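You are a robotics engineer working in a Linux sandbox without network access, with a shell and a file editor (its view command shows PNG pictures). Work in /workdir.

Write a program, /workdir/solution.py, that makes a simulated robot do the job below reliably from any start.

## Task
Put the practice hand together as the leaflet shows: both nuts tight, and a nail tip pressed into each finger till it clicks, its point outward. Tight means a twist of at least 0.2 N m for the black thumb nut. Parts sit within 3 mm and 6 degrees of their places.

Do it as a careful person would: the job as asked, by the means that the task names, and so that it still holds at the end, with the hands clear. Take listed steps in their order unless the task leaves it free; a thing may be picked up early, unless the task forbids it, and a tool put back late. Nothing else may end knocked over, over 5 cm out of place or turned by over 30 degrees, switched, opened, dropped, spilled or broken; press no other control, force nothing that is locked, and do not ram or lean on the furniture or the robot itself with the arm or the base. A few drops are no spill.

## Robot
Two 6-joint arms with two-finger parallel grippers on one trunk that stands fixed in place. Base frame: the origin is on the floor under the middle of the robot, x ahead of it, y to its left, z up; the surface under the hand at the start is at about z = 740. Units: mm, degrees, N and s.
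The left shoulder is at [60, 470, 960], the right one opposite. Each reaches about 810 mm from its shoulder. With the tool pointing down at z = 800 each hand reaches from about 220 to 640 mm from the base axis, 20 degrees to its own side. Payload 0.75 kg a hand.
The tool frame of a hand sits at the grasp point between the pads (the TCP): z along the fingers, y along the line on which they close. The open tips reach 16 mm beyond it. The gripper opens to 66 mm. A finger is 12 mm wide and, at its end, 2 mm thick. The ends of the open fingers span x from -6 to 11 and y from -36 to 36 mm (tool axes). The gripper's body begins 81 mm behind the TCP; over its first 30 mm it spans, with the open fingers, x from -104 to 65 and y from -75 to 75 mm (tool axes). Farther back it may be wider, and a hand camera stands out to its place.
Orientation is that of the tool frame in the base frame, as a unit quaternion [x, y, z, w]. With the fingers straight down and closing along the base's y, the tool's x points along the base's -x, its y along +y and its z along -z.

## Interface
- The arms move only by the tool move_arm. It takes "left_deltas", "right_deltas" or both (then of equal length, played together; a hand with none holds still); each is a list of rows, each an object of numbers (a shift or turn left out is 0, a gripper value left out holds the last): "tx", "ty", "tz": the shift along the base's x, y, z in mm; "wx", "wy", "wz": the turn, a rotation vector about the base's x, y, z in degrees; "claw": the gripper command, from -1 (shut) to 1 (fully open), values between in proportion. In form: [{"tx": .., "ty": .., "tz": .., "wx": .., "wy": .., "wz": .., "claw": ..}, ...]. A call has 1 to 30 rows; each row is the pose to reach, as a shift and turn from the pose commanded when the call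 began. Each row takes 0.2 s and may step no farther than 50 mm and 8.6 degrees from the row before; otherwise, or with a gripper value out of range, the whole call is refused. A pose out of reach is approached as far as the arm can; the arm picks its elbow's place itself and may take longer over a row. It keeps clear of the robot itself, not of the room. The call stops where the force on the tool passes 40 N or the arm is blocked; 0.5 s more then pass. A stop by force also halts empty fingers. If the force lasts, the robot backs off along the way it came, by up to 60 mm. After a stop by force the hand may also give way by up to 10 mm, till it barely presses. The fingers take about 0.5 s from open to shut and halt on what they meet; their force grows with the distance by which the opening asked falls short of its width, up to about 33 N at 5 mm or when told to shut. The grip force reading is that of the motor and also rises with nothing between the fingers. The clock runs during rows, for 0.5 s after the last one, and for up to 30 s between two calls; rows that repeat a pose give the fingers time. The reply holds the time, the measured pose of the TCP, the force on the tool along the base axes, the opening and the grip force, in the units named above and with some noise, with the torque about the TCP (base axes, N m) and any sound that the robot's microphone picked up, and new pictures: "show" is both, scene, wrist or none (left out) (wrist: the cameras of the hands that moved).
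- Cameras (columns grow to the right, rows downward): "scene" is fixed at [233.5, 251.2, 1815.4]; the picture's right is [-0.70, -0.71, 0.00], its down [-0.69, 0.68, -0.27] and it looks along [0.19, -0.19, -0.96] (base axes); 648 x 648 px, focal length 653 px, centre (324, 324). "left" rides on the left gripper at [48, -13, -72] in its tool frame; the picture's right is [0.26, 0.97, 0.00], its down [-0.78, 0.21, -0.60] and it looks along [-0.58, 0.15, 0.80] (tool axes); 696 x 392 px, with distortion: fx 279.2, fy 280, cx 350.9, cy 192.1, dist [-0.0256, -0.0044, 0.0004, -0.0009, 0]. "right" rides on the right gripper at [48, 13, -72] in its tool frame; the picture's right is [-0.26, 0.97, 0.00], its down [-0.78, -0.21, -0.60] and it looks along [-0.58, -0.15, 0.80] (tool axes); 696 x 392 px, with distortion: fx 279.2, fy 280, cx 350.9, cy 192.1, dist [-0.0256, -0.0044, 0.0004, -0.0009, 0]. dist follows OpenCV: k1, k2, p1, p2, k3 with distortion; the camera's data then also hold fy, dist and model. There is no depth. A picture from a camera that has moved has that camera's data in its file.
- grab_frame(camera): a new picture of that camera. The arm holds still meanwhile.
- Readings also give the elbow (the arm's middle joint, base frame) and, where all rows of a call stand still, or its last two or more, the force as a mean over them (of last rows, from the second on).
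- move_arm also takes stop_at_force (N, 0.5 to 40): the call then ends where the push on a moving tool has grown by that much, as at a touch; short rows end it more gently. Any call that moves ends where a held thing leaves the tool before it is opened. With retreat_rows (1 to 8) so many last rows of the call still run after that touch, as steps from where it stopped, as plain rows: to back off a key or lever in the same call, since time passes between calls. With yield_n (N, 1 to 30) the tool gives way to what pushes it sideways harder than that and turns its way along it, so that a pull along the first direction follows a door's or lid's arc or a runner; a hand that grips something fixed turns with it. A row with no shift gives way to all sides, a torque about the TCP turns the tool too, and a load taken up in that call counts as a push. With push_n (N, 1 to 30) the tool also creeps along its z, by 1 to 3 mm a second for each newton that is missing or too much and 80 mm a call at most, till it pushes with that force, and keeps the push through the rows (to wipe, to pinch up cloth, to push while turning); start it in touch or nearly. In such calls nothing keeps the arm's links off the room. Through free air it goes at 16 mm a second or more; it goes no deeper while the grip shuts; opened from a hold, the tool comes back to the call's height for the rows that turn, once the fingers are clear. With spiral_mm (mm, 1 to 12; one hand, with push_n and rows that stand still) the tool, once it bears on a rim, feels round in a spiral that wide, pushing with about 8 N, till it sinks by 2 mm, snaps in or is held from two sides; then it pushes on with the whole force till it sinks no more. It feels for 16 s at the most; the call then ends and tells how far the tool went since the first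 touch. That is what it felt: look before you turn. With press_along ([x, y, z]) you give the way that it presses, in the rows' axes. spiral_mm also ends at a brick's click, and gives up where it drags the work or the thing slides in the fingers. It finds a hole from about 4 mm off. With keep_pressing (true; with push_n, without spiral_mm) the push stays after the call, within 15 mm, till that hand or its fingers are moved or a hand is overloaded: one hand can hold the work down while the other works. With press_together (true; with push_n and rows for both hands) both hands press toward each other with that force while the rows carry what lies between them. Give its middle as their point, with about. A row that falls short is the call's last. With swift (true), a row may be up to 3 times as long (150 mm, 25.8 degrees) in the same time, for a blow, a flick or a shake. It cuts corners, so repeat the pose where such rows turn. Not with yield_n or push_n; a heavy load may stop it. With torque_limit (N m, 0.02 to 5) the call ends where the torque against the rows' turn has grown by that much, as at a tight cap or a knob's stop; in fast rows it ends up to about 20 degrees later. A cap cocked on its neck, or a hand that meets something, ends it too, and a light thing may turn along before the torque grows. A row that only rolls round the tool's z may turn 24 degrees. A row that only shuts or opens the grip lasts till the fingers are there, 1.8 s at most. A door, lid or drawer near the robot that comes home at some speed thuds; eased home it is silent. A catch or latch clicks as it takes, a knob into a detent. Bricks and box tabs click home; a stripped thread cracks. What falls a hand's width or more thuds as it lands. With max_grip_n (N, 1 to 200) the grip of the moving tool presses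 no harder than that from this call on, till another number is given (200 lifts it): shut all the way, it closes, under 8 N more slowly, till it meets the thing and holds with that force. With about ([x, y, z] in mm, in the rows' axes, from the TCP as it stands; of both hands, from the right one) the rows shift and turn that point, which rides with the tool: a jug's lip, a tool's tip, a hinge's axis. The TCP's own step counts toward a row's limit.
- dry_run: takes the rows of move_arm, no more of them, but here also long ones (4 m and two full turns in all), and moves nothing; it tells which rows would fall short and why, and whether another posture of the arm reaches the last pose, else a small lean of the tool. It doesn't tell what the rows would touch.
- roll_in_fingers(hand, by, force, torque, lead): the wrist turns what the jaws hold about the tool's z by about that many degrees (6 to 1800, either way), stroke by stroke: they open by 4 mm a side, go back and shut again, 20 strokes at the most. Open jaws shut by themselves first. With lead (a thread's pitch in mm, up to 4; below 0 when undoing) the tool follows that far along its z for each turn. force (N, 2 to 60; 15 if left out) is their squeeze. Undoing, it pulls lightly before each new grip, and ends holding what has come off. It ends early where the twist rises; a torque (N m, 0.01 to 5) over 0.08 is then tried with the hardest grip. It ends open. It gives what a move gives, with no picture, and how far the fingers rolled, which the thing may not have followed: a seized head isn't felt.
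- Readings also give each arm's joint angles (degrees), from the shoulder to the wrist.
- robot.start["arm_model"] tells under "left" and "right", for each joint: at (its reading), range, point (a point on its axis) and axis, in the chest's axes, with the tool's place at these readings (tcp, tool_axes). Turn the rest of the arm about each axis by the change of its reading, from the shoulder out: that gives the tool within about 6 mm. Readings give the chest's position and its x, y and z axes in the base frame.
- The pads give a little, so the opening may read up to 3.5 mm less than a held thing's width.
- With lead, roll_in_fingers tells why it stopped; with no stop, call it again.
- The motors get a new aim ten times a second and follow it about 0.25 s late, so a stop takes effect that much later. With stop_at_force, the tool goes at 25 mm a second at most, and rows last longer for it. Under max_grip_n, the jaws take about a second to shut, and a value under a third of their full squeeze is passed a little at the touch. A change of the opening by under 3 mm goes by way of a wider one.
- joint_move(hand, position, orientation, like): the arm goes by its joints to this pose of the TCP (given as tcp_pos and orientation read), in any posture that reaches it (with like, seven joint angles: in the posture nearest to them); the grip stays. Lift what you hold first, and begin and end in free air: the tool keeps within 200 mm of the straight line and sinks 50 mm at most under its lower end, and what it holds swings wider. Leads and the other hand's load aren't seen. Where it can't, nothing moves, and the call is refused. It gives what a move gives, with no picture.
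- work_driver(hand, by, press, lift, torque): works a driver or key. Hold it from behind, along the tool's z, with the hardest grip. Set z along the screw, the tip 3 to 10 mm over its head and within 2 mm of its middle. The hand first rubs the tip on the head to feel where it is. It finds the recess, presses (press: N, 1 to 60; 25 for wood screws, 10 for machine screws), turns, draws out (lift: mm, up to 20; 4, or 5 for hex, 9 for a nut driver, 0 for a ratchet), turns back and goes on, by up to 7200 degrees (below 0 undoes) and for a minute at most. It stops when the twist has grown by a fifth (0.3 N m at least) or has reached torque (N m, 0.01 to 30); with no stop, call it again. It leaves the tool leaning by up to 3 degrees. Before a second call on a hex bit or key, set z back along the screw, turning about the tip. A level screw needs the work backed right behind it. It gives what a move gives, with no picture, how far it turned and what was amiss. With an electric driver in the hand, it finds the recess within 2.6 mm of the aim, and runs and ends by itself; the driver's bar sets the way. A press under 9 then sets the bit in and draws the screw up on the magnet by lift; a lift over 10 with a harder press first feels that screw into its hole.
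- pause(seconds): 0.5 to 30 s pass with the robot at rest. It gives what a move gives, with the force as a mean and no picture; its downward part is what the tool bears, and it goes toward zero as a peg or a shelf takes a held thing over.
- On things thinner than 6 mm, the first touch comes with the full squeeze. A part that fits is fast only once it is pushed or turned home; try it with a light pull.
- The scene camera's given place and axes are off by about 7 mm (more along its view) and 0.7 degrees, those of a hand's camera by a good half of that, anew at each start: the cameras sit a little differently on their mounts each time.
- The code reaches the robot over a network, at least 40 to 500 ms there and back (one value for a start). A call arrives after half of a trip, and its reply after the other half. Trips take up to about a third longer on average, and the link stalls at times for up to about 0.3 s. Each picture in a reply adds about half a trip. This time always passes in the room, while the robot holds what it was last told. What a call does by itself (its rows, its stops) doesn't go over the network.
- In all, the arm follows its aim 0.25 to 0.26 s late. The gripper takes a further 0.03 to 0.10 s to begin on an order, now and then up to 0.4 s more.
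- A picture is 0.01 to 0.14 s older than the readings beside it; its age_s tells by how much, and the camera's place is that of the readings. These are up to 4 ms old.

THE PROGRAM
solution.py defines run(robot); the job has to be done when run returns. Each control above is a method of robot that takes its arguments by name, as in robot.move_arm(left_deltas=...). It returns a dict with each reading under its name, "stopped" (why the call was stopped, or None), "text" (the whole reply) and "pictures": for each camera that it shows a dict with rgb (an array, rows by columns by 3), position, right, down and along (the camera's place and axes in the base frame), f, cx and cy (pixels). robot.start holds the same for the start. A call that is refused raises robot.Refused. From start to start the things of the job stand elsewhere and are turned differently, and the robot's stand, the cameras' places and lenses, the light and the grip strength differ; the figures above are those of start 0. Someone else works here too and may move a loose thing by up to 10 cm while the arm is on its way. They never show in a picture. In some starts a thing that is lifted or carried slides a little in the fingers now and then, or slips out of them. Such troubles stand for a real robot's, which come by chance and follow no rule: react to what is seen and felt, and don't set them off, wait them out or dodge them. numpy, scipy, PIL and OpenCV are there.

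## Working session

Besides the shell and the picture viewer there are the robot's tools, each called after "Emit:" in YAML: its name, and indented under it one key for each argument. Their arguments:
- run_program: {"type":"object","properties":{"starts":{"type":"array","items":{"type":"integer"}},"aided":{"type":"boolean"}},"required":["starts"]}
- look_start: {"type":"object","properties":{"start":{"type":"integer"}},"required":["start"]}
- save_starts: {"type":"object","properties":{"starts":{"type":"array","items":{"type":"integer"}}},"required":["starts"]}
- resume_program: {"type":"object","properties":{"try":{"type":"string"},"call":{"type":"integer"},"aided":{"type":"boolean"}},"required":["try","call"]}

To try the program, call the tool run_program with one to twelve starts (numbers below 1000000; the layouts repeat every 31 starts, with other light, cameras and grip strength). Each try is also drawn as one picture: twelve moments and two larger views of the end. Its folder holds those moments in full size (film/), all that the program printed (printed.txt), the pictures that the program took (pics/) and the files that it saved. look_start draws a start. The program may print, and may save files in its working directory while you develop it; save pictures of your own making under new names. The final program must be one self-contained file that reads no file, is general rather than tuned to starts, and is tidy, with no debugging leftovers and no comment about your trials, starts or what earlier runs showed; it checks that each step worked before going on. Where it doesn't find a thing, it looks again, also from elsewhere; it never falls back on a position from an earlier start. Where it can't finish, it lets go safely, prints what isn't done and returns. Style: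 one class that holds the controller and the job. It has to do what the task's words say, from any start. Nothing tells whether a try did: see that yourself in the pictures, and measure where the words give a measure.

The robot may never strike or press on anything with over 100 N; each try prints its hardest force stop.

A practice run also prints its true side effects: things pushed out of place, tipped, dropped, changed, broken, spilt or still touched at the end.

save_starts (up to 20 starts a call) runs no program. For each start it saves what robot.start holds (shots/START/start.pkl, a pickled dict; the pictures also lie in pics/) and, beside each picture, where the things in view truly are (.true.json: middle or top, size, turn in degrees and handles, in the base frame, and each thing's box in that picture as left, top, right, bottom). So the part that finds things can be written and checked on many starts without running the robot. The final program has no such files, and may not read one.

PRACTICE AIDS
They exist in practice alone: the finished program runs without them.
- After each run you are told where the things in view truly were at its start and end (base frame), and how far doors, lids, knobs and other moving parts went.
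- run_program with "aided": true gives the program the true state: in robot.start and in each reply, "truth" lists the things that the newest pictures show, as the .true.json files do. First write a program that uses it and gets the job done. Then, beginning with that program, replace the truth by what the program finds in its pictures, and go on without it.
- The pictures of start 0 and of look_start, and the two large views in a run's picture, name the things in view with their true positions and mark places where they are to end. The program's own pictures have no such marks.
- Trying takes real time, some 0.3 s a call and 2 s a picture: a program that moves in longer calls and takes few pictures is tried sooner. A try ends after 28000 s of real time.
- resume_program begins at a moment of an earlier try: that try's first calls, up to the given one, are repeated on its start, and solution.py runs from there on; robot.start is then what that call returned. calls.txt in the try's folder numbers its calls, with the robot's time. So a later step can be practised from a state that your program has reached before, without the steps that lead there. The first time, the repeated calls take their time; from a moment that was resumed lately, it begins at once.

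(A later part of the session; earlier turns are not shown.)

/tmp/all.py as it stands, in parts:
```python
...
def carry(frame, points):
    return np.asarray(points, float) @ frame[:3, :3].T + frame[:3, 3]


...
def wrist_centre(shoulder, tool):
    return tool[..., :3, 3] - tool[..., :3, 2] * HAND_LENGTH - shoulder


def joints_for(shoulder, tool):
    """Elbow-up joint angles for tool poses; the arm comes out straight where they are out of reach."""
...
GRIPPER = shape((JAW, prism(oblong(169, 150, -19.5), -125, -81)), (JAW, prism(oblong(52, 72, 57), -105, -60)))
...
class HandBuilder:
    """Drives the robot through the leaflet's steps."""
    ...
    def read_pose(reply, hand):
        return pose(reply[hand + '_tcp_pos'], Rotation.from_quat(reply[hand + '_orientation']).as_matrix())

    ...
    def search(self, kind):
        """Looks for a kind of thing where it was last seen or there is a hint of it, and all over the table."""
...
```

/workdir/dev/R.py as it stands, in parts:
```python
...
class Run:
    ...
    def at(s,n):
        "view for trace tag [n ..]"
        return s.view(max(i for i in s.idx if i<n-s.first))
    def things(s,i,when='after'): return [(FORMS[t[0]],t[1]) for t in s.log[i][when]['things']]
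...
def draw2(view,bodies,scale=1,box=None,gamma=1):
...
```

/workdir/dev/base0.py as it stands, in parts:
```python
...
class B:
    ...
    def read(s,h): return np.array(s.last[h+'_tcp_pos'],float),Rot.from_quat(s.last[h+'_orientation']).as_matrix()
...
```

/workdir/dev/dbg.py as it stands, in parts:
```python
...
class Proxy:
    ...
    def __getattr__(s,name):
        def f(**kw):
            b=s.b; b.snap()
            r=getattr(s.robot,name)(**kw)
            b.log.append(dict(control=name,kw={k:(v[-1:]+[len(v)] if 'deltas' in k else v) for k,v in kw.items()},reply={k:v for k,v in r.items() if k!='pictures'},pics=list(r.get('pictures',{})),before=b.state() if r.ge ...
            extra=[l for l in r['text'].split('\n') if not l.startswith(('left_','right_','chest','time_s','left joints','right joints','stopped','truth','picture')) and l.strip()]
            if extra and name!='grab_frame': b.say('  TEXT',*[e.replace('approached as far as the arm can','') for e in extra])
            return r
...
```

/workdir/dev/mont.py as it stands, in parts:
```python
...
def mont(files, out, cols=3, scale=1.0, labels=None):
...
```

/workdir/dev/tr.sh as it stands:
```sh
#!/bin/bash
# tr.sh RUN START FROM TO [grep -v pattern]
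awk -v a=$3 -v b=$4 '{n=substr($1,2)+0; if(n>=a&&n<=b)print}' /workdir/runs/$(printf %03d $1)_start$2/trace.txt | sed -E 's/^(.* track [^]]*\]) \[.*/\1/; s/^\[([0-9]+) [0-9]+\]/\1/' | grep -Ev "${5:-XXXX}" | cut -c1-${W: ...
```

```bash
cd /workdir/dev; bash tr.sh 26 4 335 372 'approach'; echo; bash tr.sh 26 9 405 445 approach; echo; bash tr.sh 26 14 478 495
```

```text
335 track medium finger 0.84 135 [-0.21 0.53 -0.98 1.25 -0.04 -0.22]
335 track palm 0.79 46 [-0.06 1.87 -0.02 -0.03 0.05 -1.37]
341 enter [0.28 1.31 8.68] [-4.9 -5.6 1.3]
342 press 3 [0.28 1.31 8.68] -> [-0.5 -0.87 4.21] [-5.1 -5.5 1.2] 12.2
344 track medium finger 0.81 132 [0.05 0.39 -0.57 0.64 -0.61 0.09]
344 in [-4.53 -5.91 1.56] [1.54 -0.86 -0.09] [5.1 7.3 2.3] 12.2
347 track medium finger 0.86 136 [0.01 0.07 -0.1 -0.21 0.21 -0.08]
347 track palm 0.88 48 [-3.35 -5.71 -0.03 0.01 0.04 -1.11]
353 enter [-0.12 0.16 7.26] [-5.5 -7.9 1.8]
354 press 3 [-0.12 0.16 7.26] -> [-0.06 -0.13 3.87] [3.2 3.9 1.6] 11.8
356 track medium finger 0.81 127 [-0.03 0.21 -0.13 0.16 -0.16 -0.09]
356 in [-0.4 -0.48 1.3] [1.05 -0.82 -0.15] [7.8 10.3 1.5] 11.8
357 press 3 [-0.4 -0.48 1.3] -> [-0.33 -0.43 -0.08] [-4.9 -6.3 2.4] 11.8
357 seated [-0.33 -0.43 -0.08]
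362 track rest 0.87 132 [-4.86 -5.16 0.06 0.03 0.08 -0.96]
362 final 0.14 [-0.13 -0.07 -0.17 -0.14 -0.04 0.43]
362 TROUBLE the medium finger is not on its seat
372 found medium finger 0.88 [429.1 20.8 786.3 -90.5 0.6]
372 TROUBLE the medium finger is out of reach

405 track nut 0.6 125 [5.77 7.64 -0.35 -1.74 0.76 0.83]
405 track rest 0.97 59 [0.13 0.07 -0. 0. -0.03 0.02]
407 track nut 0.65 125 [-0.07 0.22 -0.02 -0.51 -0.44 0.6]
409 track nut 0.6 125 [-0. 0.09 -0.05 -0.1 -0.18 0.19]
409 track rest 0.95 30 [0.05 -0.11 0.09 0.01 -0. -0.01]
411 track nut 0.61 123 [-0.04 0.08 -0.07 -0.14 -0.06 0.21]
413 track nut 0.65 124 [-0.12 0.07 -0.02 -0.13 -0.18 0.35]
413 track rest 0.93 37 [-0.32 0.17 0.01 -0.02 0.02 -0.03]
418 enter [-0.1 0.87 13.84] [-5. -9. 2.]
419 press 3 [-0.1 0.87 13.84] -> [-1.09 -0.63 8.74] [-0.5 -0.8 1.5] 24.2
421 track nut 0.59 125 [-0.01 0.04 0.01 -0. 0.08 0.02]
421 in [-1.16 0.8 7.51] [-0.11 0.24 -0.16] [-2.4 -4.2 4.8] 24.2
422 press 3 [-1.16 0.8 7.51] -> [-0.97 0.78 7.31] [-4.5 -6.4 8.3] 24.2
422 seated [-0.97 0.78 7.31]
427 final 0.23 [-0.02 0.05 0.02 -0.16 0.1 -0.]
427 TROUBLE the nut is not on its seat
436 found nut 0.81 [422.4 118. 809.6 -0.8 2.1]
436 MOVE rear nut 0.2 left [0. 0. 6.] [-0. -0. -120.] [431.3 128.3 807.7 77.3 0.1] 
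439 track nut 0.46 140 [0.17 0.41 -0.18 -0.26 -0.29 -0.24]
439 TROUBLE the nut is not where it was

478 TEXT stops so far: 1
478 press 3 [0.42 -0.82 1.27] -> [-0.11 -0.26 0.82] [-3. 2.4 3.4] 58.5
478 seated [-0.11 -0.26 0.82]
479 TEXT stops so far: 1
480 TEXT stops so far: 1
481 TEXT stops so far: 1
482 TEXT stops so far: 1
483 TEXT stops so far: 1
483 track rest 0.93 104 [0.1 0.13 -0.06 0.03 0.08 0.04]
483 final 0.94 [-0.01 -0.2 0.57 0.06 -0.26 0.34]
483 MOVE rear nut 0.1 left [0. 0. 6.] [0. 0. -30.] [415.7 56.9 807.3 -12. 0.1] 
484 TEXT stops so far: 1
485 TEXT stops so far: 1
485 track nut 0.55 137 [1.15 -0.37 -0.03 0.21 -1.56 1.74]
485 TROUBLE the nut is not where it was
486 TEXT stops so far: 1
487 TEXT stops so far: 1
488 TEXT stops so far: 1
489 TEXT stops so far: 1
490 TEXT stops so far: 1
491 TEXT stops so far: 1
492 TEXT stops so far: 1
493 TEXT stops so far: 1
493 found nut 0.77 [299.3 63.9 743.2 -0.2 9.4]
493 MOVE rear nut 0.1 left [0. 0. 6.] [0. 0. -30.] [415.7 56.9 807.3 -12. 0.1] 
494 TEXT stops so far: 1
495 TEXT stops so far: 1
495 track nut 0.51 137 [0.33 -0.04 -0.43 0.28 -0.9 0.72]
495 TROUBLE the nut is not where it was
```

```bash
cd /workdir/dev; sed -i "s/'stopped','truth','picture'/'stopped','truth','picture','stops so'/" dbg.py; cat > sh.py <<'EOF'
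# sh.py RUN START:CALL,CALL ... [box=x0,y0,x1,y1] [scale=2] [cols=3] [plain=1]
from R import *
o=dict(a.split('=') for a in sys.argv[2:] if '=' in a); ims=[]; lab=[]
box=tuple(map(int,o['box'].split(','))) if 'box' in o else None
for a in sys.argv[2:]:
    if '=' in a: continue
    st,ns=a.split(':'); r=Run(sys.argv[1],st)
    for n in map(int,ns.split(',')):
        v=r.at(n); ims.append(draw2(v,[] if 'plain' in o else r.things(v.i,o.get('when','after')),float(o.get('scale',1)),box,float(o.get('gamma',1)))); lab.append(f'{st}:{n}')
mont(ims,'/workdir/v/a.png',int(o.get('cols',2)),1,lab)
EOF
python3 sh.py 26 4:335,344,362 9:405,427,439 14:485 10:683,786 box=130,0,580,300 cols=3 when=before
```

```text
(no output)
```

View /workdir/v/a.png

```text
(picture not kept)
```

```bash
cd /workdir/dev; cat p2_vision.py
```

```text
# ---------------------------------------------------------------- fitting shapes to pictures

TABLE, BLUE, WHITE, SKIN, PURPLE, RED, BLACK, HOLE, STEEL, JAW = range(10)
TINTS = np.array([[170, 170, 170], [85, 115, 155], [200, 200, 200], [205, 160, 138], [105, 72, 150],
                  [165, 30, 38], [35, 35, 38], [25, 22, 22], [110, 110, 110], [18, 18, 18]], float)


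def contrast_table():
    """For each pair of tints, the colour direction that tells them apart whatever the shading."""
    step = TINTS[:, None] - TINTS[None]
    grey = step.mean(axis=2, keepdims=True)
    dark = TINTS.max(axis=1) < 50
    share = np.where(dark[:, None] | dark[None], 1.0, 0.08)[..., None]
    table = unit(step - grey + share * grey + 1e-6)
    either_way = (norm(step - grey, axis=2) < 15) & (dark[:, None] == dark[None])
    table[either_way] = 3 ** -0.5
    return table, either_way


CONTRAST, EITHER_WAY = contrast_table()


def shape(*pieces):
    """A rigid body made of convex pieces, each given as (tint, corner points)."""
    planes, starts, ends, faces, owner = [], [], [], [], []
    for index, (_, points) in enumerate(pieces):
        hull = ConvexHull(points)
        starts.append(sum(map(len, planes)))
        planes.append(np.unique(hull.equations.round(4), axis=0))
        face, slot = np.nonzero(hull.neighbors > np.arange(len(hull.neighbors))[:, None])
        pair = np.stack([hull.equations[face, :3], hull.equations[hull.neighbors[face, slot], :3]], axis=1)
        corners = np.stack([hull.simplices[face, (slot + 1) % 3], hull.simplices[face, (slot + 2) % 3]], axis=1)
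        for (a, b), normals in zip(hull.points[corners], pair):
            if normals[0] @ normals[1] < 0.99999:
                cuts = np.linspace(a, b, int(norm(b - a) / 12) + 2)
                ends += zip(cuts[:-1], cuts[1:])
                faces += [normals] * (len(cuts) - 1)
                owner += [index] * (len(cuts) - 1)
    points = np.vstack([points for _, points in pieces])
    middle = (points.min(axis=0) + points.max(axis=0)) / 2
    return Record(pieces=pieces, planes=np.vstack(planes).astype(np.float32), starts=np.array(starts),
                  ends=np.array(ends), faces=np.array(faces), owner=np.array(owner),
                  tints=np.array([tint for tint, _ in pieces]), points=points,
                  samples=np.unique(np.reshape(ends, (-1, 3)).round(), axis=0),
                  middle=middle, half=np.ptp(points, axis=0) / 2, radius=norm(points - middle, axis=1).max())


def project(view, points):
    """Pixels and depths of points given in the base frame."""
    local = (np.asarray(points, float) - view.pose[:3, 3]) @ view.pose[:3, :3]
    depth = local[..., 2]
    return local[..., :2] / np.maximum(depth, 1)[..., None] * view.focal + view.centre, depth


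def rays(view, pixels):
    """Lines of sight through pixels, scaled to a depth of one."""
    plane = (np.asarray(pixels, float) - view.centre) / view.focal
    return np.concatenate([plane, np.ones_like(plane[..., :1])], axis=-1) @ view.pose[:3, :3].T


def on_level(view, pixels, height):
    sight = rays(view, pixels)
    reach = (height - view.pose[2, 3]) / np.minimum(sight[..., 2:], -1e-3)
    return view.pose[:3, 3] + sight * reach


def sample(image, pixels):
    pixels = np.asarray(pixels, np.float32)
    grid = pixels.reshape(len(pixels), -1, 2)
    return cv2.remap(image, grid, None, cv2.INTER_LINEAR).reshape(pixels.shape[:-1] + image.shape[2:])


def cast(view, pixels, bodies):
    """For each pixel: depth, body, piece and tint of the nearest of the (shape, pose) bodies."""
    sight, eye = rays(view, pixels), view.pose[:3, 3]
    heading = unit(sight)
    depth = np.full(len(sight), np.inf)
    body, piece, tint = np.full(len(sight), -1), np.full(len(sight), -1), np.full(len(sight), TABLE)
    for index, (form, frame) in enumerate(bodies):
        offset = carry(frame, form.middle) - eye
        near = np.nonzero(offset @ offset - np.maximum(heading @ offset, 0) ** 2 < form.radius ** 2)[0]
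        if not len(near):
            continue
        gap = -(form.planes[:, :3] @ carry(inverse(frame), eye) + form.planes[:, 3]).astype(np.float32)
        slope = (sight[near] @ frame[:3, :3]).astype(np.float32) @ form.planes[:, :3].T
        slope[slope == 0] = 1e-9
        reach = gap / slope
        enter = np.maximum.reduceat(np.where(slope < 0, reach, 0), form.starts, axis=1)
        leave = np.minimum.reduceat(np.where(slope > 0, reach, 1e9), form.starts, axis=1)
        enter[enter >= leave] = np.inf
        closer = enter.min(axis=1) < depth[near]
        near, first = near[closer], enter.argmin(axis=1)[closer]
        depth[near], body[near], piece[near] = enter.min(axis=1)[closer], index, first
        tint[near] = form.tints[first]
    return depth, body, piece, tint


def outline(view, form, frame, others, count=260):
    """Points on the edges of a body that ought to show in the picture, or None."""
    eye = carry(inverse(frame), view.pose[:3, 3])
    facing = np.einsum('ijk,ik->ij', form.faces, unit(eye - form.ends[:, 0]))
    rim = (facing[:, 0] > 0) != (facing[:, 1] > 0)
    sharp = np.einsum('ij,ij->i', form.faces[:, 0], form.faces[:, 1]) < 0.3
    crease = sharp & (facing.min(axis=1) > 0) & (form.faces[:, :, 2].max(axis=1) > 0.9)
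    crease &= ~np.isin(form.tints[form.owner], (HOLE, JAW, STEEL))
    corners, depth = project(view, carry(frame, form.ends))
    size = np.array(view.rgb.shape[1::-1])
    framed = ((corners > -30) & (corners < size + 30)).all(axis=(1, 2)) & (depth.min(axis=1) > 20)
    chosen = np.nonzero((rim | crease) & framed)[0]
    if not len(chosen):
        return None
    length = norm(corners[chosen, 1] - corners[chosen, 0], axis=1) + 1e-9
    total = np.cumsum(length)
    marks = np.arange(0.5, total[-1], max(2.0, total[-1] / count))
    if not len(marks):
        return None
    slot = np.searchsorted(total, marks)
    edge, part = chosen[slot], ((total[slot] - marks) / length[slot])[:, None]
    points = form.ends[edge, 0] * part + form.ends[edge, 1] * (1 - part)
    pixels, depth = project(view, carry(frame, points))
    normal = unit(corners[edge, 1] - corners[edge, 0]) @ [[0, 1], [-1, 0]]
    faces = form.faces[edge]
    top = faces[np.arange(len(edge)), faces[:, :, 2].argmax(axis=1)]
    outward = faces.sum(axis=1) - crease[edge, None] * 2 * top
    beyond = project(view, carry(frame, points + 0.1 * outward))[0] - pixels
    normal *= np.where((beyond * normal).sum(axis=1) < 0, -1, 1)[:, None]
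    found = cast(view, np.vstack([pixels - 0.4 * normal, pixels + 1.5 * normal]), [(form, frame)] + others)
    (_, far), (body, next_body), (piece, next_piece), (tint, next_tint) = (np.split(a, 2) for a in found)
    same_piece = (next_body == 0) & (next_piece == piece)
    keep = (body == 0) & (piece == form.owner[edge]) & (crease[edge] == same_piece)
    keep &= same_piece | (far > depth - 4)
    keep &= same_piece | (tint != next_tint) | (far > depth + 6)
    keep &= sample(view.clear, pixels) > 0.99
    if keep.sum() < 6:
        return None
    # An upright white face takes on the colour of what it stands on.
    upright = faces[np.arange(len(edge)), facing[edge].argmax(axis=1)] @ frame[2, :3] < 0.5
    next_tint[upright & (tint == WHITE) & (next_tint == BLUE)] = WHITE
    return Record(points=points[keep], pixels=pixels[keep], normal=normal[keep], piece=piece[keep],
                  tint=tint[keep], colour=CONTRAST[tint, next_tint][keep],
                  faint=EITHER_WAY[tint, next_tint][keep])


def peaks(response, steps, floor):
    """Places and heights of the three best maxima of each row."""
    left, middle, right = response[:, :-2], response[:, 1:-1], response[:, 2:]
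    height = np.where((middle > left) & (middle >= right) & (middle > floor), middle, 0)
    place = steps[1:-1] + 0.5 * (right - left) / np.maximum(2 * middle - left - right, 1e-6) * (steps[1] - steps[0])
    best = np.argsort(-height, axis=1)[:, :3]
    height, place = np.take_along_axis(height, best, 1), np.take_along_axis(place, best, 1)
    return np.where(height > 0, place, 1e3), height


def cross_sections(view, marks, span, sides):
    """Steps across each mark, the colours met there and whether the picture is clear there."""
    steps = np.arange(-span - 1.5, span + 1.6, 0.5)
    across = marks.pixels[:, None] + steps[:, None] * marks.normal[:, None]
    along = (marks.normal @ [[0, 1], [-1, 0]])[:, None]
    colours = sum(sample(view.rgb, across + side * along) for side in sides) / len(sides)
    return steps, colours, sample(view.clear, across) > 0.99


def find_edges(view, marks, span):
    """Looks across each mark for the colour step that belongs there."""
    steps, colours, clear = cross_sections(view, marks, span, (-1, 0, 1))
    profile = np.einsum('ijk,ik->ij', colours, marks.colour)
    drop = profile[:, :-4] + profile[:, 1:-3] - profile[:, 3:-1] - profile[:, 4:]
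    drop = np.where(marks.faint[:, None], abs(drop), drop) * clear[:, 2:-2]
    marks.offset, height = peaks(drop, steps[2:-2], 7.0)
    marks.trust = np.minimum(height / 20, 1) * (height / np.maximum(height[:, :1], 1e-6)) ** 1.5
    marks.trust *= np.where(marks.faint, 0.6, 1)[:, None]
    return marks


def equations(view, marks, frame, about, width):
    """Normal equations for the twist about a point that puts a body's marks on the edges found."""
    rows = np.arange(len(marks.points))
    points = carry(frame, marks.points)
    pixels, depth = project(view, points)
    miss = marks.offset - ((pixels - marks.pixels) * marks.normal).sum(axis=1)[:, None]
    weight = marks.trust / (1 + (miss / width) ** 2) ** 2
    best = weight.argmax(axis=1)
    marks.miss = miss[rows, best]
    plane = (pixels - view.centre) / view.focal
    pull = np.c_[marks.normal, -(marks.normal * plane).sum(axis=1)] @ view.pose[:3, :3].T
    pull *= (view.focal / np.maximum(depth, 20))[:, None]
    slopes = np.c_[pull, np.cross(points - about, pull) * RAD]
    weighted = slopes.T * weight[rows, best] * min(1, 120 / len(rows)) / max(1, width) ** 2
    return weighted @ slopes, weighted @ marks.miss


def fit(views, form, prior, spread, others=(), spans=(10, 4, 2.5)):
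    """Fits a body to pictures. `spread` is the covariance of the prior pose's twist."""
    frame, stiffness = prior, np.linalg.inv(spread)
    for span in spans:
        seen = [(view, outline(view, form, frame, list(others))) for view in views]
        seen = [(view, find_edges(view, marks, span)) for view, marks in seen if marks]
        if not seen:
            return Record(pose=prior, spread=spread, score=0.0, count=0)
        for width in span * np.array([0.9, 0.6, 0.45, 0.35]):
            terms = [equations(view, marks, frame, frame[:3, 3], width) for view, marks in seen]
            certainty, pull = map(sum, zip(*terms))
            frame = twisted(frame, np.linalg.solve(certainty + stiffness,
                                                   pull + stiffness @ twist_between(frame, prior)))
    miss, tint, faint = (np.concatenate([getattr(marks, name) for _, marks in seen])
                         for name in ('miss', 'tint', 'faint'))
    weights = np.where(faint, 0.4, 1) / np.sqrt(np.bincount(tint)[tint])
    return Record(pose=frame, spread=np.linalg.inv(certainty + stiffness), count=len(miss),
                  score=np.average(1 / (1 + (miss / 1.2) ** 4), weights=weights))


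def loose(*sigmas):
    return np.diag(np.square(sigmas, dtype=float))


def lens_maps(picture):
    """Where each pixel of the undistorted picture lies in the raw one."""
    height, width = picture['rgb'].shape[:2]
    focal, cx, cy = picture['f'], picture['cx'], picture['cy']
    raw = np.array([[focal, 0, cx], [0, picture.get('fy', focal), cy], [0, 0, 1]])
    ideal = np.array([[focal, 0, cx], [0, focal, cy], [0, 0, 1]])
    bend = np.array(picture.get('dist', np.zeros(5)), float)
    return cv2.initUndistortRectifyMap(raw, bend, None, ideal, (width, height), cv2.CV_32FC1)


def camera_pose(picture):
    left, _, right = np.linalg.svd(np.array([picture['right'], picture['down'], picture['along']], float).T)
    return pose(picture['position'], left @ right)


def white_balance(rgb):
    """Channel gains that make the table and the other greyish things grey."""
    colours = cv2.blur(rgb.astype(np.float32), (5, 5))[::4, ::4].reshape(-1, 3) + 1
    colours = colours[(colours[:, 1] > 90) & (colours.max(axis=1) < 235)]
    cast_of = np.log(colours / colours[:, 1:2])
    middle = np.array([0.05, 0, -0.1])
    for radius in (0.2, 0.1, 0.06):
        near = norm(cast_of - middle, axis=1) < radius
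        if near.any():
            middle = np.median(cast_of[near], axis=0)
    return np.exp(-middle).astype(np.float32)


def make_view(picture, maps, gains):
    raw = picture['rgb'].astype(np.float32)
    rgb = raw * (1 + (gains - 1) * np.minimum((255 - raw.min(axis=2, keepdims=True)) / 20, 1))
    red, green, blue = np.moveaxis(rgb, 2, 0)
    clipped = raw[..., 0] > 250
    red[clipped] = np.maximum(red, green * (green / (blue + 1)) ** 1.4)[clipped]
    rgb = cv2.remap(rgb, *maps, cv2.INTER_CUBIC)
    clear = np.zeros(rgb.shape[:2], np.float32)
    clear[3:-3, 3:-3] = 1
    return Record(rgb=cv2.GaussianBlur(rgb, (0, 0), 0.6), clear=clear, pose=camera_pose(picture),
                  focal=float(picture['f']), centre=np.array([picture['cx'], picture['cy']]) - 0.5)
```

```bash
cd /workdir/dev; cat jt.py | head -20; python3 jt.py 26 4 340 345; bash tr.sh 26 4 322 334 'approach|track'; bash tr.sh 26 9 392 404; echo; bash tr.sh 26 10 655 683 'stops so'; echo;  bash tr.sh 26 10 765 786 'stops so'
```

```text
from R import *
np.set_printoptions(precision=2,suppress=True,linewidth=200)
n,st,h,a,b=sys.argv[1:6]; r=Run(n,st); sh=np.add(r.start['chest position'],r.start['arm_model'][h]['point'][1])
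for i in range(int(a),int(b)+1):
    l=r.log[i-r.first-1]; q=joints_for(sh,HandBuilder.read_pose(l['reply'],h)); aim=l['aims'][HANDS.index(h)]
    d=l['kw'].get(h+'_deltas',[{},0])
    print(i,' '.join(str(x) for x in (q.round(1),(joints_for(sh,aim)-q).round(2) if aim is not None else None,np.round([d[0].get(k,0) for k in('tx','ty','tz','wx','wy','wz')],1),d[1],np.round(l['reply'][h+'_force']))).replace('  ',' ').replace('  ',' '))
324 final 0.87 [-0.36 1.17 1.07 -0.17 0.44 1.08]
324 MOVE ring finger 2.8 right [-40.75 0. 3.5] [28. -0. 178.] [436.6 27.2 785.3 -87.4 0.5] 
332 closed 12.2 24.4 [-0.08 0.14 0.68 -0.23 0.22 0.7]
394 track rest 0.98 130 [0.17 -0.1 0.09 -0.04 0. -0.04]
394 final 0.92 [-0.74 0.15 0.93 -0.11 -0.16 -0.23]
394 MOVE rear nut 3.1 right [0. 0. 6.] [22. -39. 57.] [431.4 128.2 807.6 2.3 0.1] 
397 track nut 0.93 121 [0.49 1. -0.39 0.06 0.13 1.33]
401 approach [3. 0.5 -7.3] [1.2 0.2 -1.9] [0.5 0.4 -0.6] [-0.1 -0.4 -0.]
402 closed 24.2 28.2 [-1.64 -0.57 -2.05 -0.29 0.1 0.14]

655 track nail 0.99 77 [0.25 -0.07 -0.38 0.07 0.65 0.67]
659 approach [2.9 0.2 -7.8] [1.1 0.3 -1.6] [0.4 0.3 -0.6] [-0. 0.2 0.1]
660 closed 12.8 32.8 [0.64 -0.53 -0.27 -0.23 -0.05 -0.03]
663 track nail 0.9 65 [0.5 0.26 0.25 0.35 -0.19 1.29]
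663 track medium finger 0.94 112 [-1.09 0.22 0.19 -0.05 0.01 1.9]
669 approach [3. 0.7 -6.1] [1.3 0.6 -1.3] [0.7 0.4 -0.3] [0.6 0.3 -0.4] [0.1 0.4 -0.8] [-0.1 -0. -0.1]
670 enter [0.66 0.2 5.9] [-3.5 -6.9 1.4]
671 press 3 [0.66 0.2 5.9] -> [-0.15 -0.34 4.51] [-0.8 0.4 2.3] 12.8
672 press 7 [-0.15 -0.34 4.51] -> [-0.24 -0.63 3.21] [2.6 5.3 10.5] 12.8
673 track nail 0.9 64 [0.09 -0.02 0.06 0.47 -0.21 0.25]
673 in [-0.13 -0.63 3.26] [0.57 -0.1 0.35] [2.7 4.8 10.9] 12.8
674 press 12 [-0.13 -0.63 3.26] -> [0.06 -0.64 3.28] [1.5 3.9 12.4] 12.8
675 press 17 [0.06 -0.64 3.28] -> [-0.03 -0.85 3.18] [0.6 0.4 13.5] 12.8
676 press 22 [-0.03 -0.85 3.18] -> [-0.02 -0.84 3.07] [0.5 2.3 16.6] 12.8
677 press 27 [-0.02 -0.84 3.07] -> [-0.02 -1.04 2.88] [-0.4 -0.9 20.8] 12.8
678 press 32 [-0.02 -1.04 2.88] -> [-0.02 -0.84 2.86] [-1. -2.9 21.8] 12.8
678 seated [-0.02 -0.84 2.86]
683 track rest 0.86 89 [-0.08 0.78 0.5 0.02 0.02 0.68]
683 final 0.42 [-0.15 0.78 0.42 -0.04 -0.06 -1.08]
683 TROUBLE the nail is not on its seat

767 track nail 0.82 66 [0.72 1.46 0.66 0.87 -0.46 1.28]
767 track medium finger 0.88 113 [-3.04 -0.78 0.05 0.01 0.09 -3.98]
772 approach [2.7 0. -6.8] [1.2 -0. -2.5] [0.1 0.1 -1.] [-0.6 0.1 0.1] [-0.1 0.1 0.3]
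773 enter [0.83 0.99 6.76] [-4.3 -5.1 1.2]
774 press 3 [0.83 0.99 6.76] -> [-1.07 -2.09 4.11] [1.6 1.1 2.] 12.6
775 press 7 [-1.07 -2.09 4.11] -> [-0.53 -0.68 2.89] [-1.2 -0.4 7.8] 12.6
776 track nail 0.8 59 [0.15 0.02 0.19 0.88 -0.47 0.11]
776 in [0.08 -0.13 3.06] [0.94 -0.5 -0.23] [-0.6 -0.1 6.9] 12.6
777 press 12 [0.08 -0.13 3.06] -> [0.37 0.06 2.96] [-0.4 0.1 11.9] 12.6
778 press 17 [0.37 0.06 2.96] -> [0.18 0.04 2.75] [-2.2 -2.4 14.2] 12.6
779 press 22 [0.18 0.04 2.75] -> [0.03 -0.09 2.56] [-2. -0.9 16.9] 12.6
780 press 27 [0.03 -0.09 2.56] -> [0.05 -0.28 2.46] [-1.2 -1.4 18.2] 12.6
781 press 32 [0.05 -0.28 2.46] -> [-0.18 -0.52 2.28] [-2.1 -1.7 21.2] 12.6
781 seated [-0.18 -0.52 2.28]
786 track rest 0.93 91 [0.1 -0.01 0.11 0. -0.01 -0.06]
786 final 0.3 [-0.47 -0.27 1.87 0.77 -0.42 -1.97]
786 TROUBLE the nail is not on its seatTraceback (most recent call last):
  File "/workdir/dev/jt.py", line 3, in <module>
    n,st,h,a,b=sys.argv[1:6]; r=Run(n,st); sh=np.add(r.start['chest position'],r.start['arm_model'][h]['point'][1])
    ^^^^^^^^^^
ValueError: not enough values to unpack (expected 5, got 4)
```

```bash
cd /workdir/dev; python3 jt.py 26 4 right 340 345; for s in 6 46 10; do echo $s; awk '/MOVE nail/{printf "\n%s %s %s: ",$1,$7,$10} /enter/&&f{printf "e"} /MOVE nail/{f=1} / in \[/&&f{printf "i"} /snap/{printf "!SNAP"} /press/&&f{printf "%s,",$4} /TROUBLE/&&f{printf " T"}' ../runs/026_start$s/trace.txt; done; echo; bash tr.sh 26 11 345 384 'approach'; echo; bash tr.sh 26 13 292 372 'approach|track|press'
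```

```text
340 [ 52.3 60. 40. 13.8 65. -42.7] [ 0.43 -0.51 -1.3 -0.34 0.21 0.57] [ 0.5 0.3 -0.2 0. 0. 0. ] 2 [ -7. -12. 2.]
341 [ 52.3 60. 39.9 13.8 64.8 -42.7] [ 0.4 -0.42 -1.18 -0.3 0.24 0.51] [ 0.1 0.1 -1.4 0. 0. 0. ] 2 [-5. -6. 1.]
342 [ 52.3 60.5 39.7 13.5 65.3 -42.6] [-0.45 -0.8 0.13 -0.06 0.21 0.07] [ 4. -10.1 -8.2 -1.3 0.8 -0.4] 3 [-5. -6. 1.]
343 [ 52.1 56.4 48.6 14.7 58.9 -44.5] [-0.16 -0.95 0.44 -0.11 0.24 -0.02] [-7. -5.3 -2.6 1.5 -0.7 0.2] 4 [6. 8. 2.]
344 [ 52.1 56.4 48.7 14.9 58.8 -44.6] [-0.12 -0.93 0.36 -0.26 0.28 0.1 ] [0. 0. 0. 0. 0. 0.] 1 [5. 7. 2.]
345 [ 52. 54.8 49.3 14.6 60.3 -44.3] [-0.21 -2.42 -0.28 -0.06 -0.13 0.4 ] [ 3.3 1.9 33.5 1.7 -1.1 -0.5] 6 [ 6. 7. -3.]
6

[694 thumb [0.8: e3,7,i12,!SNAP17,
[723 index right: e3,7,12,i!SNAP12,
[748 middle right: e3,7,12,i!SNAP12,
[775 ring right: e3,7,12,i!SNAP12,
[803 little right: e3,7,i!SNAP12,46

[843 thumb [0.8:  T
[855 thumb [0.8: e3,7,i12,!SNAP17,
[880 index right: e3,7,12,i!SNAP12,
[906 middle right: e3,7,12,i!SNAP12,
[931 ring right: e3,7,ie3,7,12,i!SNAP12,
[969 little right: e3,7,12,i!SNAP12,10

[627 thumb [0.8: e3,7,i!SNAP12,
[653 index right: e3,7,i12,17,22,27,32, T
[691 index right: e3,i12,17,22,!SNAP27,
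[719 middle right:  T
[729 middle right: e3,7,i12,!SNAP17,
[757 ring right: e3,7,i12,17,22,27,32, T
[794 ring right:  T
[805 ring right:  T
[816 ring right:  T
[827 ring right:  T
[838 ring right:  T
[849 ring right:  T
[860 ring right:  T
[871 ring right:  T
345 track long finger 0.87 207 [-0.76 -0.89 -0.28 -0.21 -0.34 2.23]
351 closed 12.0 22.2 [-1.5 0.01 1.19 -0.43 0.36 -0.25]
353 TROUBLE the long finger slipped out of the jaws
363 found long finger 0.97 [623.9 -351.7 743.6 120.6 9.7]
363 MOVE middle finger 3.1 right [-42.75 0. 3.5] [39. -0. 176.] [412.8 15.4 785.6 -100.3 0.1] 
366 track long finger 0.87 156 [0.04 0.41 -0.71 -1.13 0.83 0.07]
372 closed 7.5 21.7 [-1.45 -0.43 0.21 -0.36 0.57 -0.07]
372 TROUBLE the jaws missed the long finger
374 MOVE middle finger 3.9 right [-42.75 0. 3.5] [39. -0. 176.] [412.8 15.4 785.6 -100.3 0.1] 
376 track long finger 0.47 169 [0.68 5.4 -0.15 0.02 -0.56 -2.15]
376 TROUBLE the long finger is not where it was
384 found long finger 0.87 [621.2 -348.2 753.6 111.1 102.6]
384 TROUBLE the long finger is out of reach

292 final 0.9 [-0.66 -0.05 0.11 0.61 0.41 0.31]
292 MOVE index finger 0.4 right [-36.75 0. 3.5] [16. -0. 179.] [319.8 14.4 785. -130.1 0.3] 
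295 TROUBLE the medium finger is not where it was
303 found medium finger 0.98 [513.9 -474.1 739.8 -176.7 0.1]
303 MOVE index finger 0.8 right [-36.75 0. 3.5] [16. -0. 179.] [319.8 14.4 785. -130.1 0.3] 
311 closed 12.0 24.8 [-0.76 -0.23 -0.53 -0.13 0.27 -0.21]
313 TROUBLE the medium finger slipped out of the jaws
322 found medium finger 0.97 [527.3 -455.7 757.6 -159.7 173.9]
322 MOVE index finger 1.6 right [-36.75 0. 3.5] [39. -0. 176.] [319.8 14.4 785. -130.1 0.3] 
329 closed 12.0 25.0 [-0.39 1.59 -0.67 -0.04 -0.07 0.49]
339 enter [-0.24 1.57 7.36] [-2.9 -6.2 2.9]
342 in [0.32 0.07 0.34] [-0.14 -0.22 0.3] [-0.2 -0.5 3.6] 12.0
342 seated [0.32 0.07 0.34]
347 final 0.76 [-0.41 -0.11 -1.09 0.59 -0.7 0.18]
347 MOVE middle finger 1.4 right [-42.75 0. 3.5] [16. -0. 179.] [344.5 -2. 786.7 -119.4 0.2] 
354 closed 12.0 25.2 [-1.53 -0.64 0.3 0.01 -0.14 -0.07]
364 enter [-0.41 -0.47 6.97] [-4.1 -6.1 0.7]
367 in [-0.42 -0.62 -0.5] [0.47 -0.9 0.44] [-2.1 -3.2 2.] 12.0
367 seated [-0.42 -0.62 -0.5]
372 final 0.75 [-0.35 -0.26 -0.34 0.14 -0.3 1.82]
372 TROUBLE the medium finger is out of reach
```

```bash
cd /workdir/dev; cat > sl.py <<'EOF'
from R import *
import re
np.set_printoptions(precision=1,suppress=True,linewidth=200)
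for n in sys.argv[1:]:
  for d in sorted(glob.glob(f'/workdir/runs/{int(n):03d}_start*/trace.txt')):
    st=re.search(r'start(\d+)',d).group(1); L=open(d).read().split('\n'); r=None
    for k,l in enumerate(L):
        if 'slipped' in l:
            r=r or Run(n,st); c=int(l[1:].split()[0]); e=r.log[c-r.first-1]; h='left' if 'left_deltas' in e['kw'] else 'right'
            kc=max(j for j in range(k) if 'closed' in L[j]); c0=int(L[kc][1:].split()[0]); p0=np.array(r.log[c0-r.first-1]['reply'][h+'_tcp_pos'])
            f=next((x for x in L[k:] if 'found' in x),'')
            print(n,st,l[:45],c-c0,p0,np.array(e['reply'][h+'_tcp_pos'])-p0,'t',round(e['reply']['time_s']-r.log[c0-r.first-1]['reply']['time_s'],1),(e['reply']['stopped'] or '')[:20],e['kw'][h+'_deltas'][-1],e['reply'][h+'_gripper_width'],f.split('found')[-1])
EOF
python3 sl.py 19 24 26; for a in "10 388 412" "14 370 378" "6 563 569" "46 846 853"; do bash tr.sh 26 $a 'approach|track|stops so' | cut -c1-220; echo; done
```

```text
19 23 [282 474] TROUBLE the medium finger slipped o 1 [ 550.1 -286.1  766.3] [ 1.6  1.  20.1] t 1.8  6 0.0  medium finger 0.97 [538.8 -262.6 745.2 118.8 0.1]
19 54 [514 814] TROUBLE the nail slipped out of the 1 [ 416.  -279.9  776.7] [ 2.6 -1.   6. ] t 1.2 stopped in row 3 (ri 6 0.0  nail 0.99 [408.2 -282.9 758. 179.4 0.]
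26 11 [181 364] TROUBLE the riser slipped out of th 1 [529.9 486.2 763.8] [ 0.3  0.  17.9] t 2.2 stopped in row 6 (le 6 0.0  riser 0.93 [541.6 500.2 743.5 1.8 0.9]
26 11 [353 633] TROUBLE the long finger slipped out 2 [ 634.8 -378.6  761.4] [-41.5  41.3  76.4] t 4.3 stopped in row 9 (ri 30 0.0  long finger 0.97 [623.9 -351.7 743.6 120.6 9.7]
26 12 [222 414] TROUBLE the bolster slipped out of  1 [405.6 321.9 769.8] [-0.5  0.1 19.9] t 2.7 stopped in row 6 (le 6 0.0  bolster 0.98 [397.2 329.7 745.2 44.2 1.1]
26 12 [583 983] TROUBLE the dome slipped out of the 2 [564.8 194.4 767.3] [-28.1 -35.7  97.9] t 4.6 stopped in row 11 (l 19 0.0 
26 13 [253 538] TROUBLE the thumb slipped out of th 2 [ 567.6 -141.8  764.7] [-116.2  147.8   90.7] t 5.5 stopped in row 13 (r 18 0.0  thumb 0.95 [547. -41.3 745.9 -116.2 0.]
26 13 [313 681] TROUBLE the medium finger slipped o 2 [ 552.  -479.1  759.5] [ 8.  90.2 67.4] t 4.6 stopped in row 8 (ri 23 0.0  medium finger 0.97 [527.3 -455.7 757.6 -159.7 173.9]
26 38 [373 618] TROUBLE the dome slipped out of the 2 [603.2 376.8 767.2] [-234.7 -254.8   90.6] t 6.5 stopped in row 19 (l 19 0.0 
26 38 [594 1108] TROUBLE the dome slipped out of th 4 [348.3 147.2 833.2] [-11.1 104.  -40.9] t 12.8 stopped in row 18 (l 18 0.0  dome 0.88 [303.6 265.2 745.6 172.3 6.]
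388 seated [-0.56 -0.59 0.41]
393 final 0.94 [-0.69 -0.31 0.6 -0.18 -0.15 -0.13]
393 MOVE rear nut 0.4 left [0. 0. 6.] [-14. -2. -164.] [441.1 142.6 807.4 115.7 0.1] 
394 TEXT left hand out of reach, : row 13 (row 13: the arm would meet the robot's body; short by 3.0 mm and 0.0 degrees)
394 TROUBLE an arm fell short of its pose
397 MOVE rear nut 0.5 left [0. 0. 6.] [-14. -2. -164.] [441.1 142.6 807.4 115.7 0.1] 
400 TEXT left hand out of reach, : row 2 (row 2: the arm would meet the robot's body; short by 7.0 mm and 1.0 degrees)
400 TROUBLE an arm fell short of its pose
403 MOVE rear nut 0.8 left [0. 0. 6.] [-1. 10. 15.] [441.1 142.6 807.4 -64.3 0.1] 
404 TROUBLE stopped in row 10 (left hand): the arm was blocked (hand on the robot's body); the commanded pose is now the measured one
407 MOVE rear nut 0.9 left [0. 0. 6.] [-21. -9. -134.] [441.1 142.6 807.4 85.7 0.1] 
411 TROUBLE an arm fell short of its pose

375 closed 58.5 29.6 [-1.11 1.72 -1.08 0.18 0.24 -0.31]
377 TROUBLE stopped in row 17 (left hand): the arm was blocked; the commanded pose is now the measured one

568 TROUBLE stopped in row 1 (left hand): the held thing left the tool; the commanded pose is now the measured one

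852 TROUBLE stopped in row 1 (right hand): the force on the tool passed its limit at 40 N (the readings are from after the stop); the commanded pose i
```

```bash
cd /workdir/dev; cat > ps.py <<'EOF'
from R import *
np.set_printoptions(precision=1,suppress=True,linewidth=200)
n,st=sys.argv[1:3]; r=Run(n,st)
for c in map(int,sys.argv[3:]):
    e=r.log[c-r.first-1]; h=e['kw'].get('hand') or ('left' if 'left_deltas' in e['kw'] else 'right'); T=HandBuilder.read_pose(e['reply'],h); sh=np.add(r.start['chest position'],r.start['arm_model'][h]['point'][1])
    P=carry(T,GRIPPER.points); 
    print(c,e['control'][:5],h[0],T[:3,3],'x',T[:3,0],'z',T[:3,2],'wrist',wrist_centre(sh,T)+sh,'rear',P[P[:,0].argmin()],'q',joints_for(sh,T).round(),'F',e['reply'][h+'_force'],e['reply'][h+'_gripper_width'])
print(r.start['chest position'],sh)
EOF
python3 ps.py 26 10 393 394 400 404 411 420 | tr -s ' '; python3 ps.py 26 14 376 377| tr -s ' '; python3 ps.py 26 46 849 850 851 852| tr -s ' '; bash tr.sh 26 46 843 853; bash tr.sh 26 10 411 425 track
```

```text
393 move_ l [421.5 124.2 846.5] x [0.4 0.9 0.1] z [ 0. 0. -1.] wrist [ 414.9 115.5 1045.9] rear [308.3 51.7 964.7] q [-45. 36. 77. 3. 67. 66.] F [0.1, -0.6, -3.8] 66.0
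394 move_ l [279. -81.5 801.5] x [0.9 0.2 0.5] z [ 0.5 -0.1 -0.9] wrist [177.8 -69.8 973.3] rear [119.1 -15.8 848.2] q [-78. 53. 60. 34. 61. 79.] F [0.3, -0.9, 1.8] 66.0
400 move_ l [285. -79.6 798.9] x [0.9 0.2 0.5] z [ 0.5 -0.1 -0.9] wrist [183.5 -68.5 970.5] rear [124.7 -14.6 845.4] q [-77. 54. 60. 34. 60. 80.] F [-1.6, 5.6, 1.0] 45.1
404 move_ l [231.4 -36.3 825.1] x [0.4 0.9 0.2] z [ 0.2 0.2 -1. ] wrist [ 188.4 -68.2 1017.5] rear [ 95. -113.8 911.5] q [-77. 50. 58. 15. 79. 36.] F [1.1, -5.9, 1.3] 66.0
411 move_ l [292.9 -82.5 775.8] x [0.8 0.6 0.3] z [ 0.4 -0.2 -0.9] wrist [204.3 -44.1 950.6] rear [122.8 -62. 827.9] q [-74. 52. 68. 32. 46. 52.] F [-2.1, 7.5, 1.5] 34.0
420 move_ l [302.3 -83.5 764.8] x [-0.9 -0.4 -0.3] z [ 0.4 -0.1 -0.9] wrist [219.6 -59. 944.9] rear [171.9 -24.6 835.5] q [ -73. 56. 60. 27. 53. -109.] F [-2.2, 9.3, 1.7] 36.0
[0.0, 0.1, 960.0] [ 60. 470.1 960. ]
376 move_ l [509.3 392.2 783.3] x [-0.8 0.5 -0. ] z [-0. -0.1 -1. ] wrist [514.3 413.2 981.8] rear [416. 373.6 869.1] q [-7. 36. 93. -8. 52. 31.] F [0.3, 0.2, -5.6] 58.5
377 move_ l [512.5 170.9 868.4] x [0.1 1. 0. ] z [-0. 0. -1.] wrist [ 512.8 163.5 1068. ] rear [429.5 70.4 945.9] q [-34. 45. 57. 2. 79. 60.] F [6.8, -3.8, 0.5] 58.5
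[-0.1, -0.1, 959.9] [ 59.9 469.9 959.9]
849 move_ r [ 460.4 -377.4 783.5] x [-1. -0.1 -0.2] z [ 0.2 -0. -1. ] wrist [ 424.1 -375.3 979.9] rear [ 357.1 -347.3 870.9] q [ 15. 25. 114. -6. 31. 15.] F [-4.6, -1.9, 1.5] 34.1
850 move_ r [ 461.6 -376.9 778.3] x [-1. -0.1 -0.2] z [ 0.2 -0. -1. ] wrist [ 425.3 -374.8 974.7] rear [ 358.3 -346.8 865.7] q [ 15. 26. 114. -6. 30. 15.] F [-5.4, -1.6, 1.7] 34.1
851 move_ r [ 462. -376.8 776.7] x [-1. -0.1 -0.2] z [ 0.2 -0. -1. ] wrist [ 425.7 -374.7 973.1] rear [ 358.7 -346.7 864.1] q [ 15. 26. 114. -6. 30. 15.] F [-4.9, -1.6, 0.7] 34.1
852 move_ r [ 463.7 -378.5 779.7] x [-1. -0.1 -0.2] z [ 0.2 -0. -1. ] wrist [ 426.2 -376.2 975.8] rear [ 360.2 -347.3 866.5] q [ 14. 26. 114. -7. 30. 16.] F [-2.7, -0.3, 1.8] 13.4
[-0.1, 0.0, 960.1] [ 59.9 -470. 960.1]
843 track nut 0.92 123 [-2.58 0.38 -0.76 0.18 -0.15 -2.26]
843 NOTE nut [-2.87 3.08 -1.3]
843 MOVE nail of the thumb 0.6 right [0.8 0. 0.5] [16. -0. 179.] [337.8 36. 796.8 -161.4 0.4] 
847 track nail 0.99 81 [0.05 0.08 -0.52 0.05 0.72 -0.83]
851 approach [2. -0. -7.1] [0.7 -0.1 -1.9] [0.3 -0.1 -0.3] [0. -0.1 -0.2]
852 TEXT stops so far: 1, the hardest at 40 N
852 TROUBLE stopped in row 1 (right hand): the force on the tool passed its limit at 40 N (the readings are from after the stop); the commanded pose i
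853 TEXT stops so far: 1, the hardest at 40 N
411 TEXT left hand out of reach, : row 3 (row 3: the arm would meet the robot's body; short by 4.0 mm and 0.0 degrees) stops so far: 1
411 TROUBLE an arm fell short of its pose
412 TEXT stops so far: 1
413 TEXT stops so far: 1
414 TEXT stops so far: 1
414 MOVE rear nut 0.8 left [0. 0. 6.] [-5. 18. 30.] [441.1 142.6 807.4 -124.3 0.1] 
415 TEXT stops so far: 1
416 TEXT stops so far: 1
417 TEXT stops so far: 1
418 TEXT stops so far: 1
419 TEXT stops so far: 1
420 TEXT stops so far: 1
421 TEXT stops so far: 1
421 approach [2.4 0.2 -7.1] [0.8 0.2 -2.1] [-0.5 0.1 -1.4] [-0.6 0. -0.1] [0.1 -0. 0.1]
422 TEXT stops so far: 1
422 closed 24.3 33.5 [-0.12 1.33 -0.24 0.32 -0.04 0.04]
423 TEXT stops so far: 1
424 TEXT stops so far: 1
425 TEXT stops so far: 1
```

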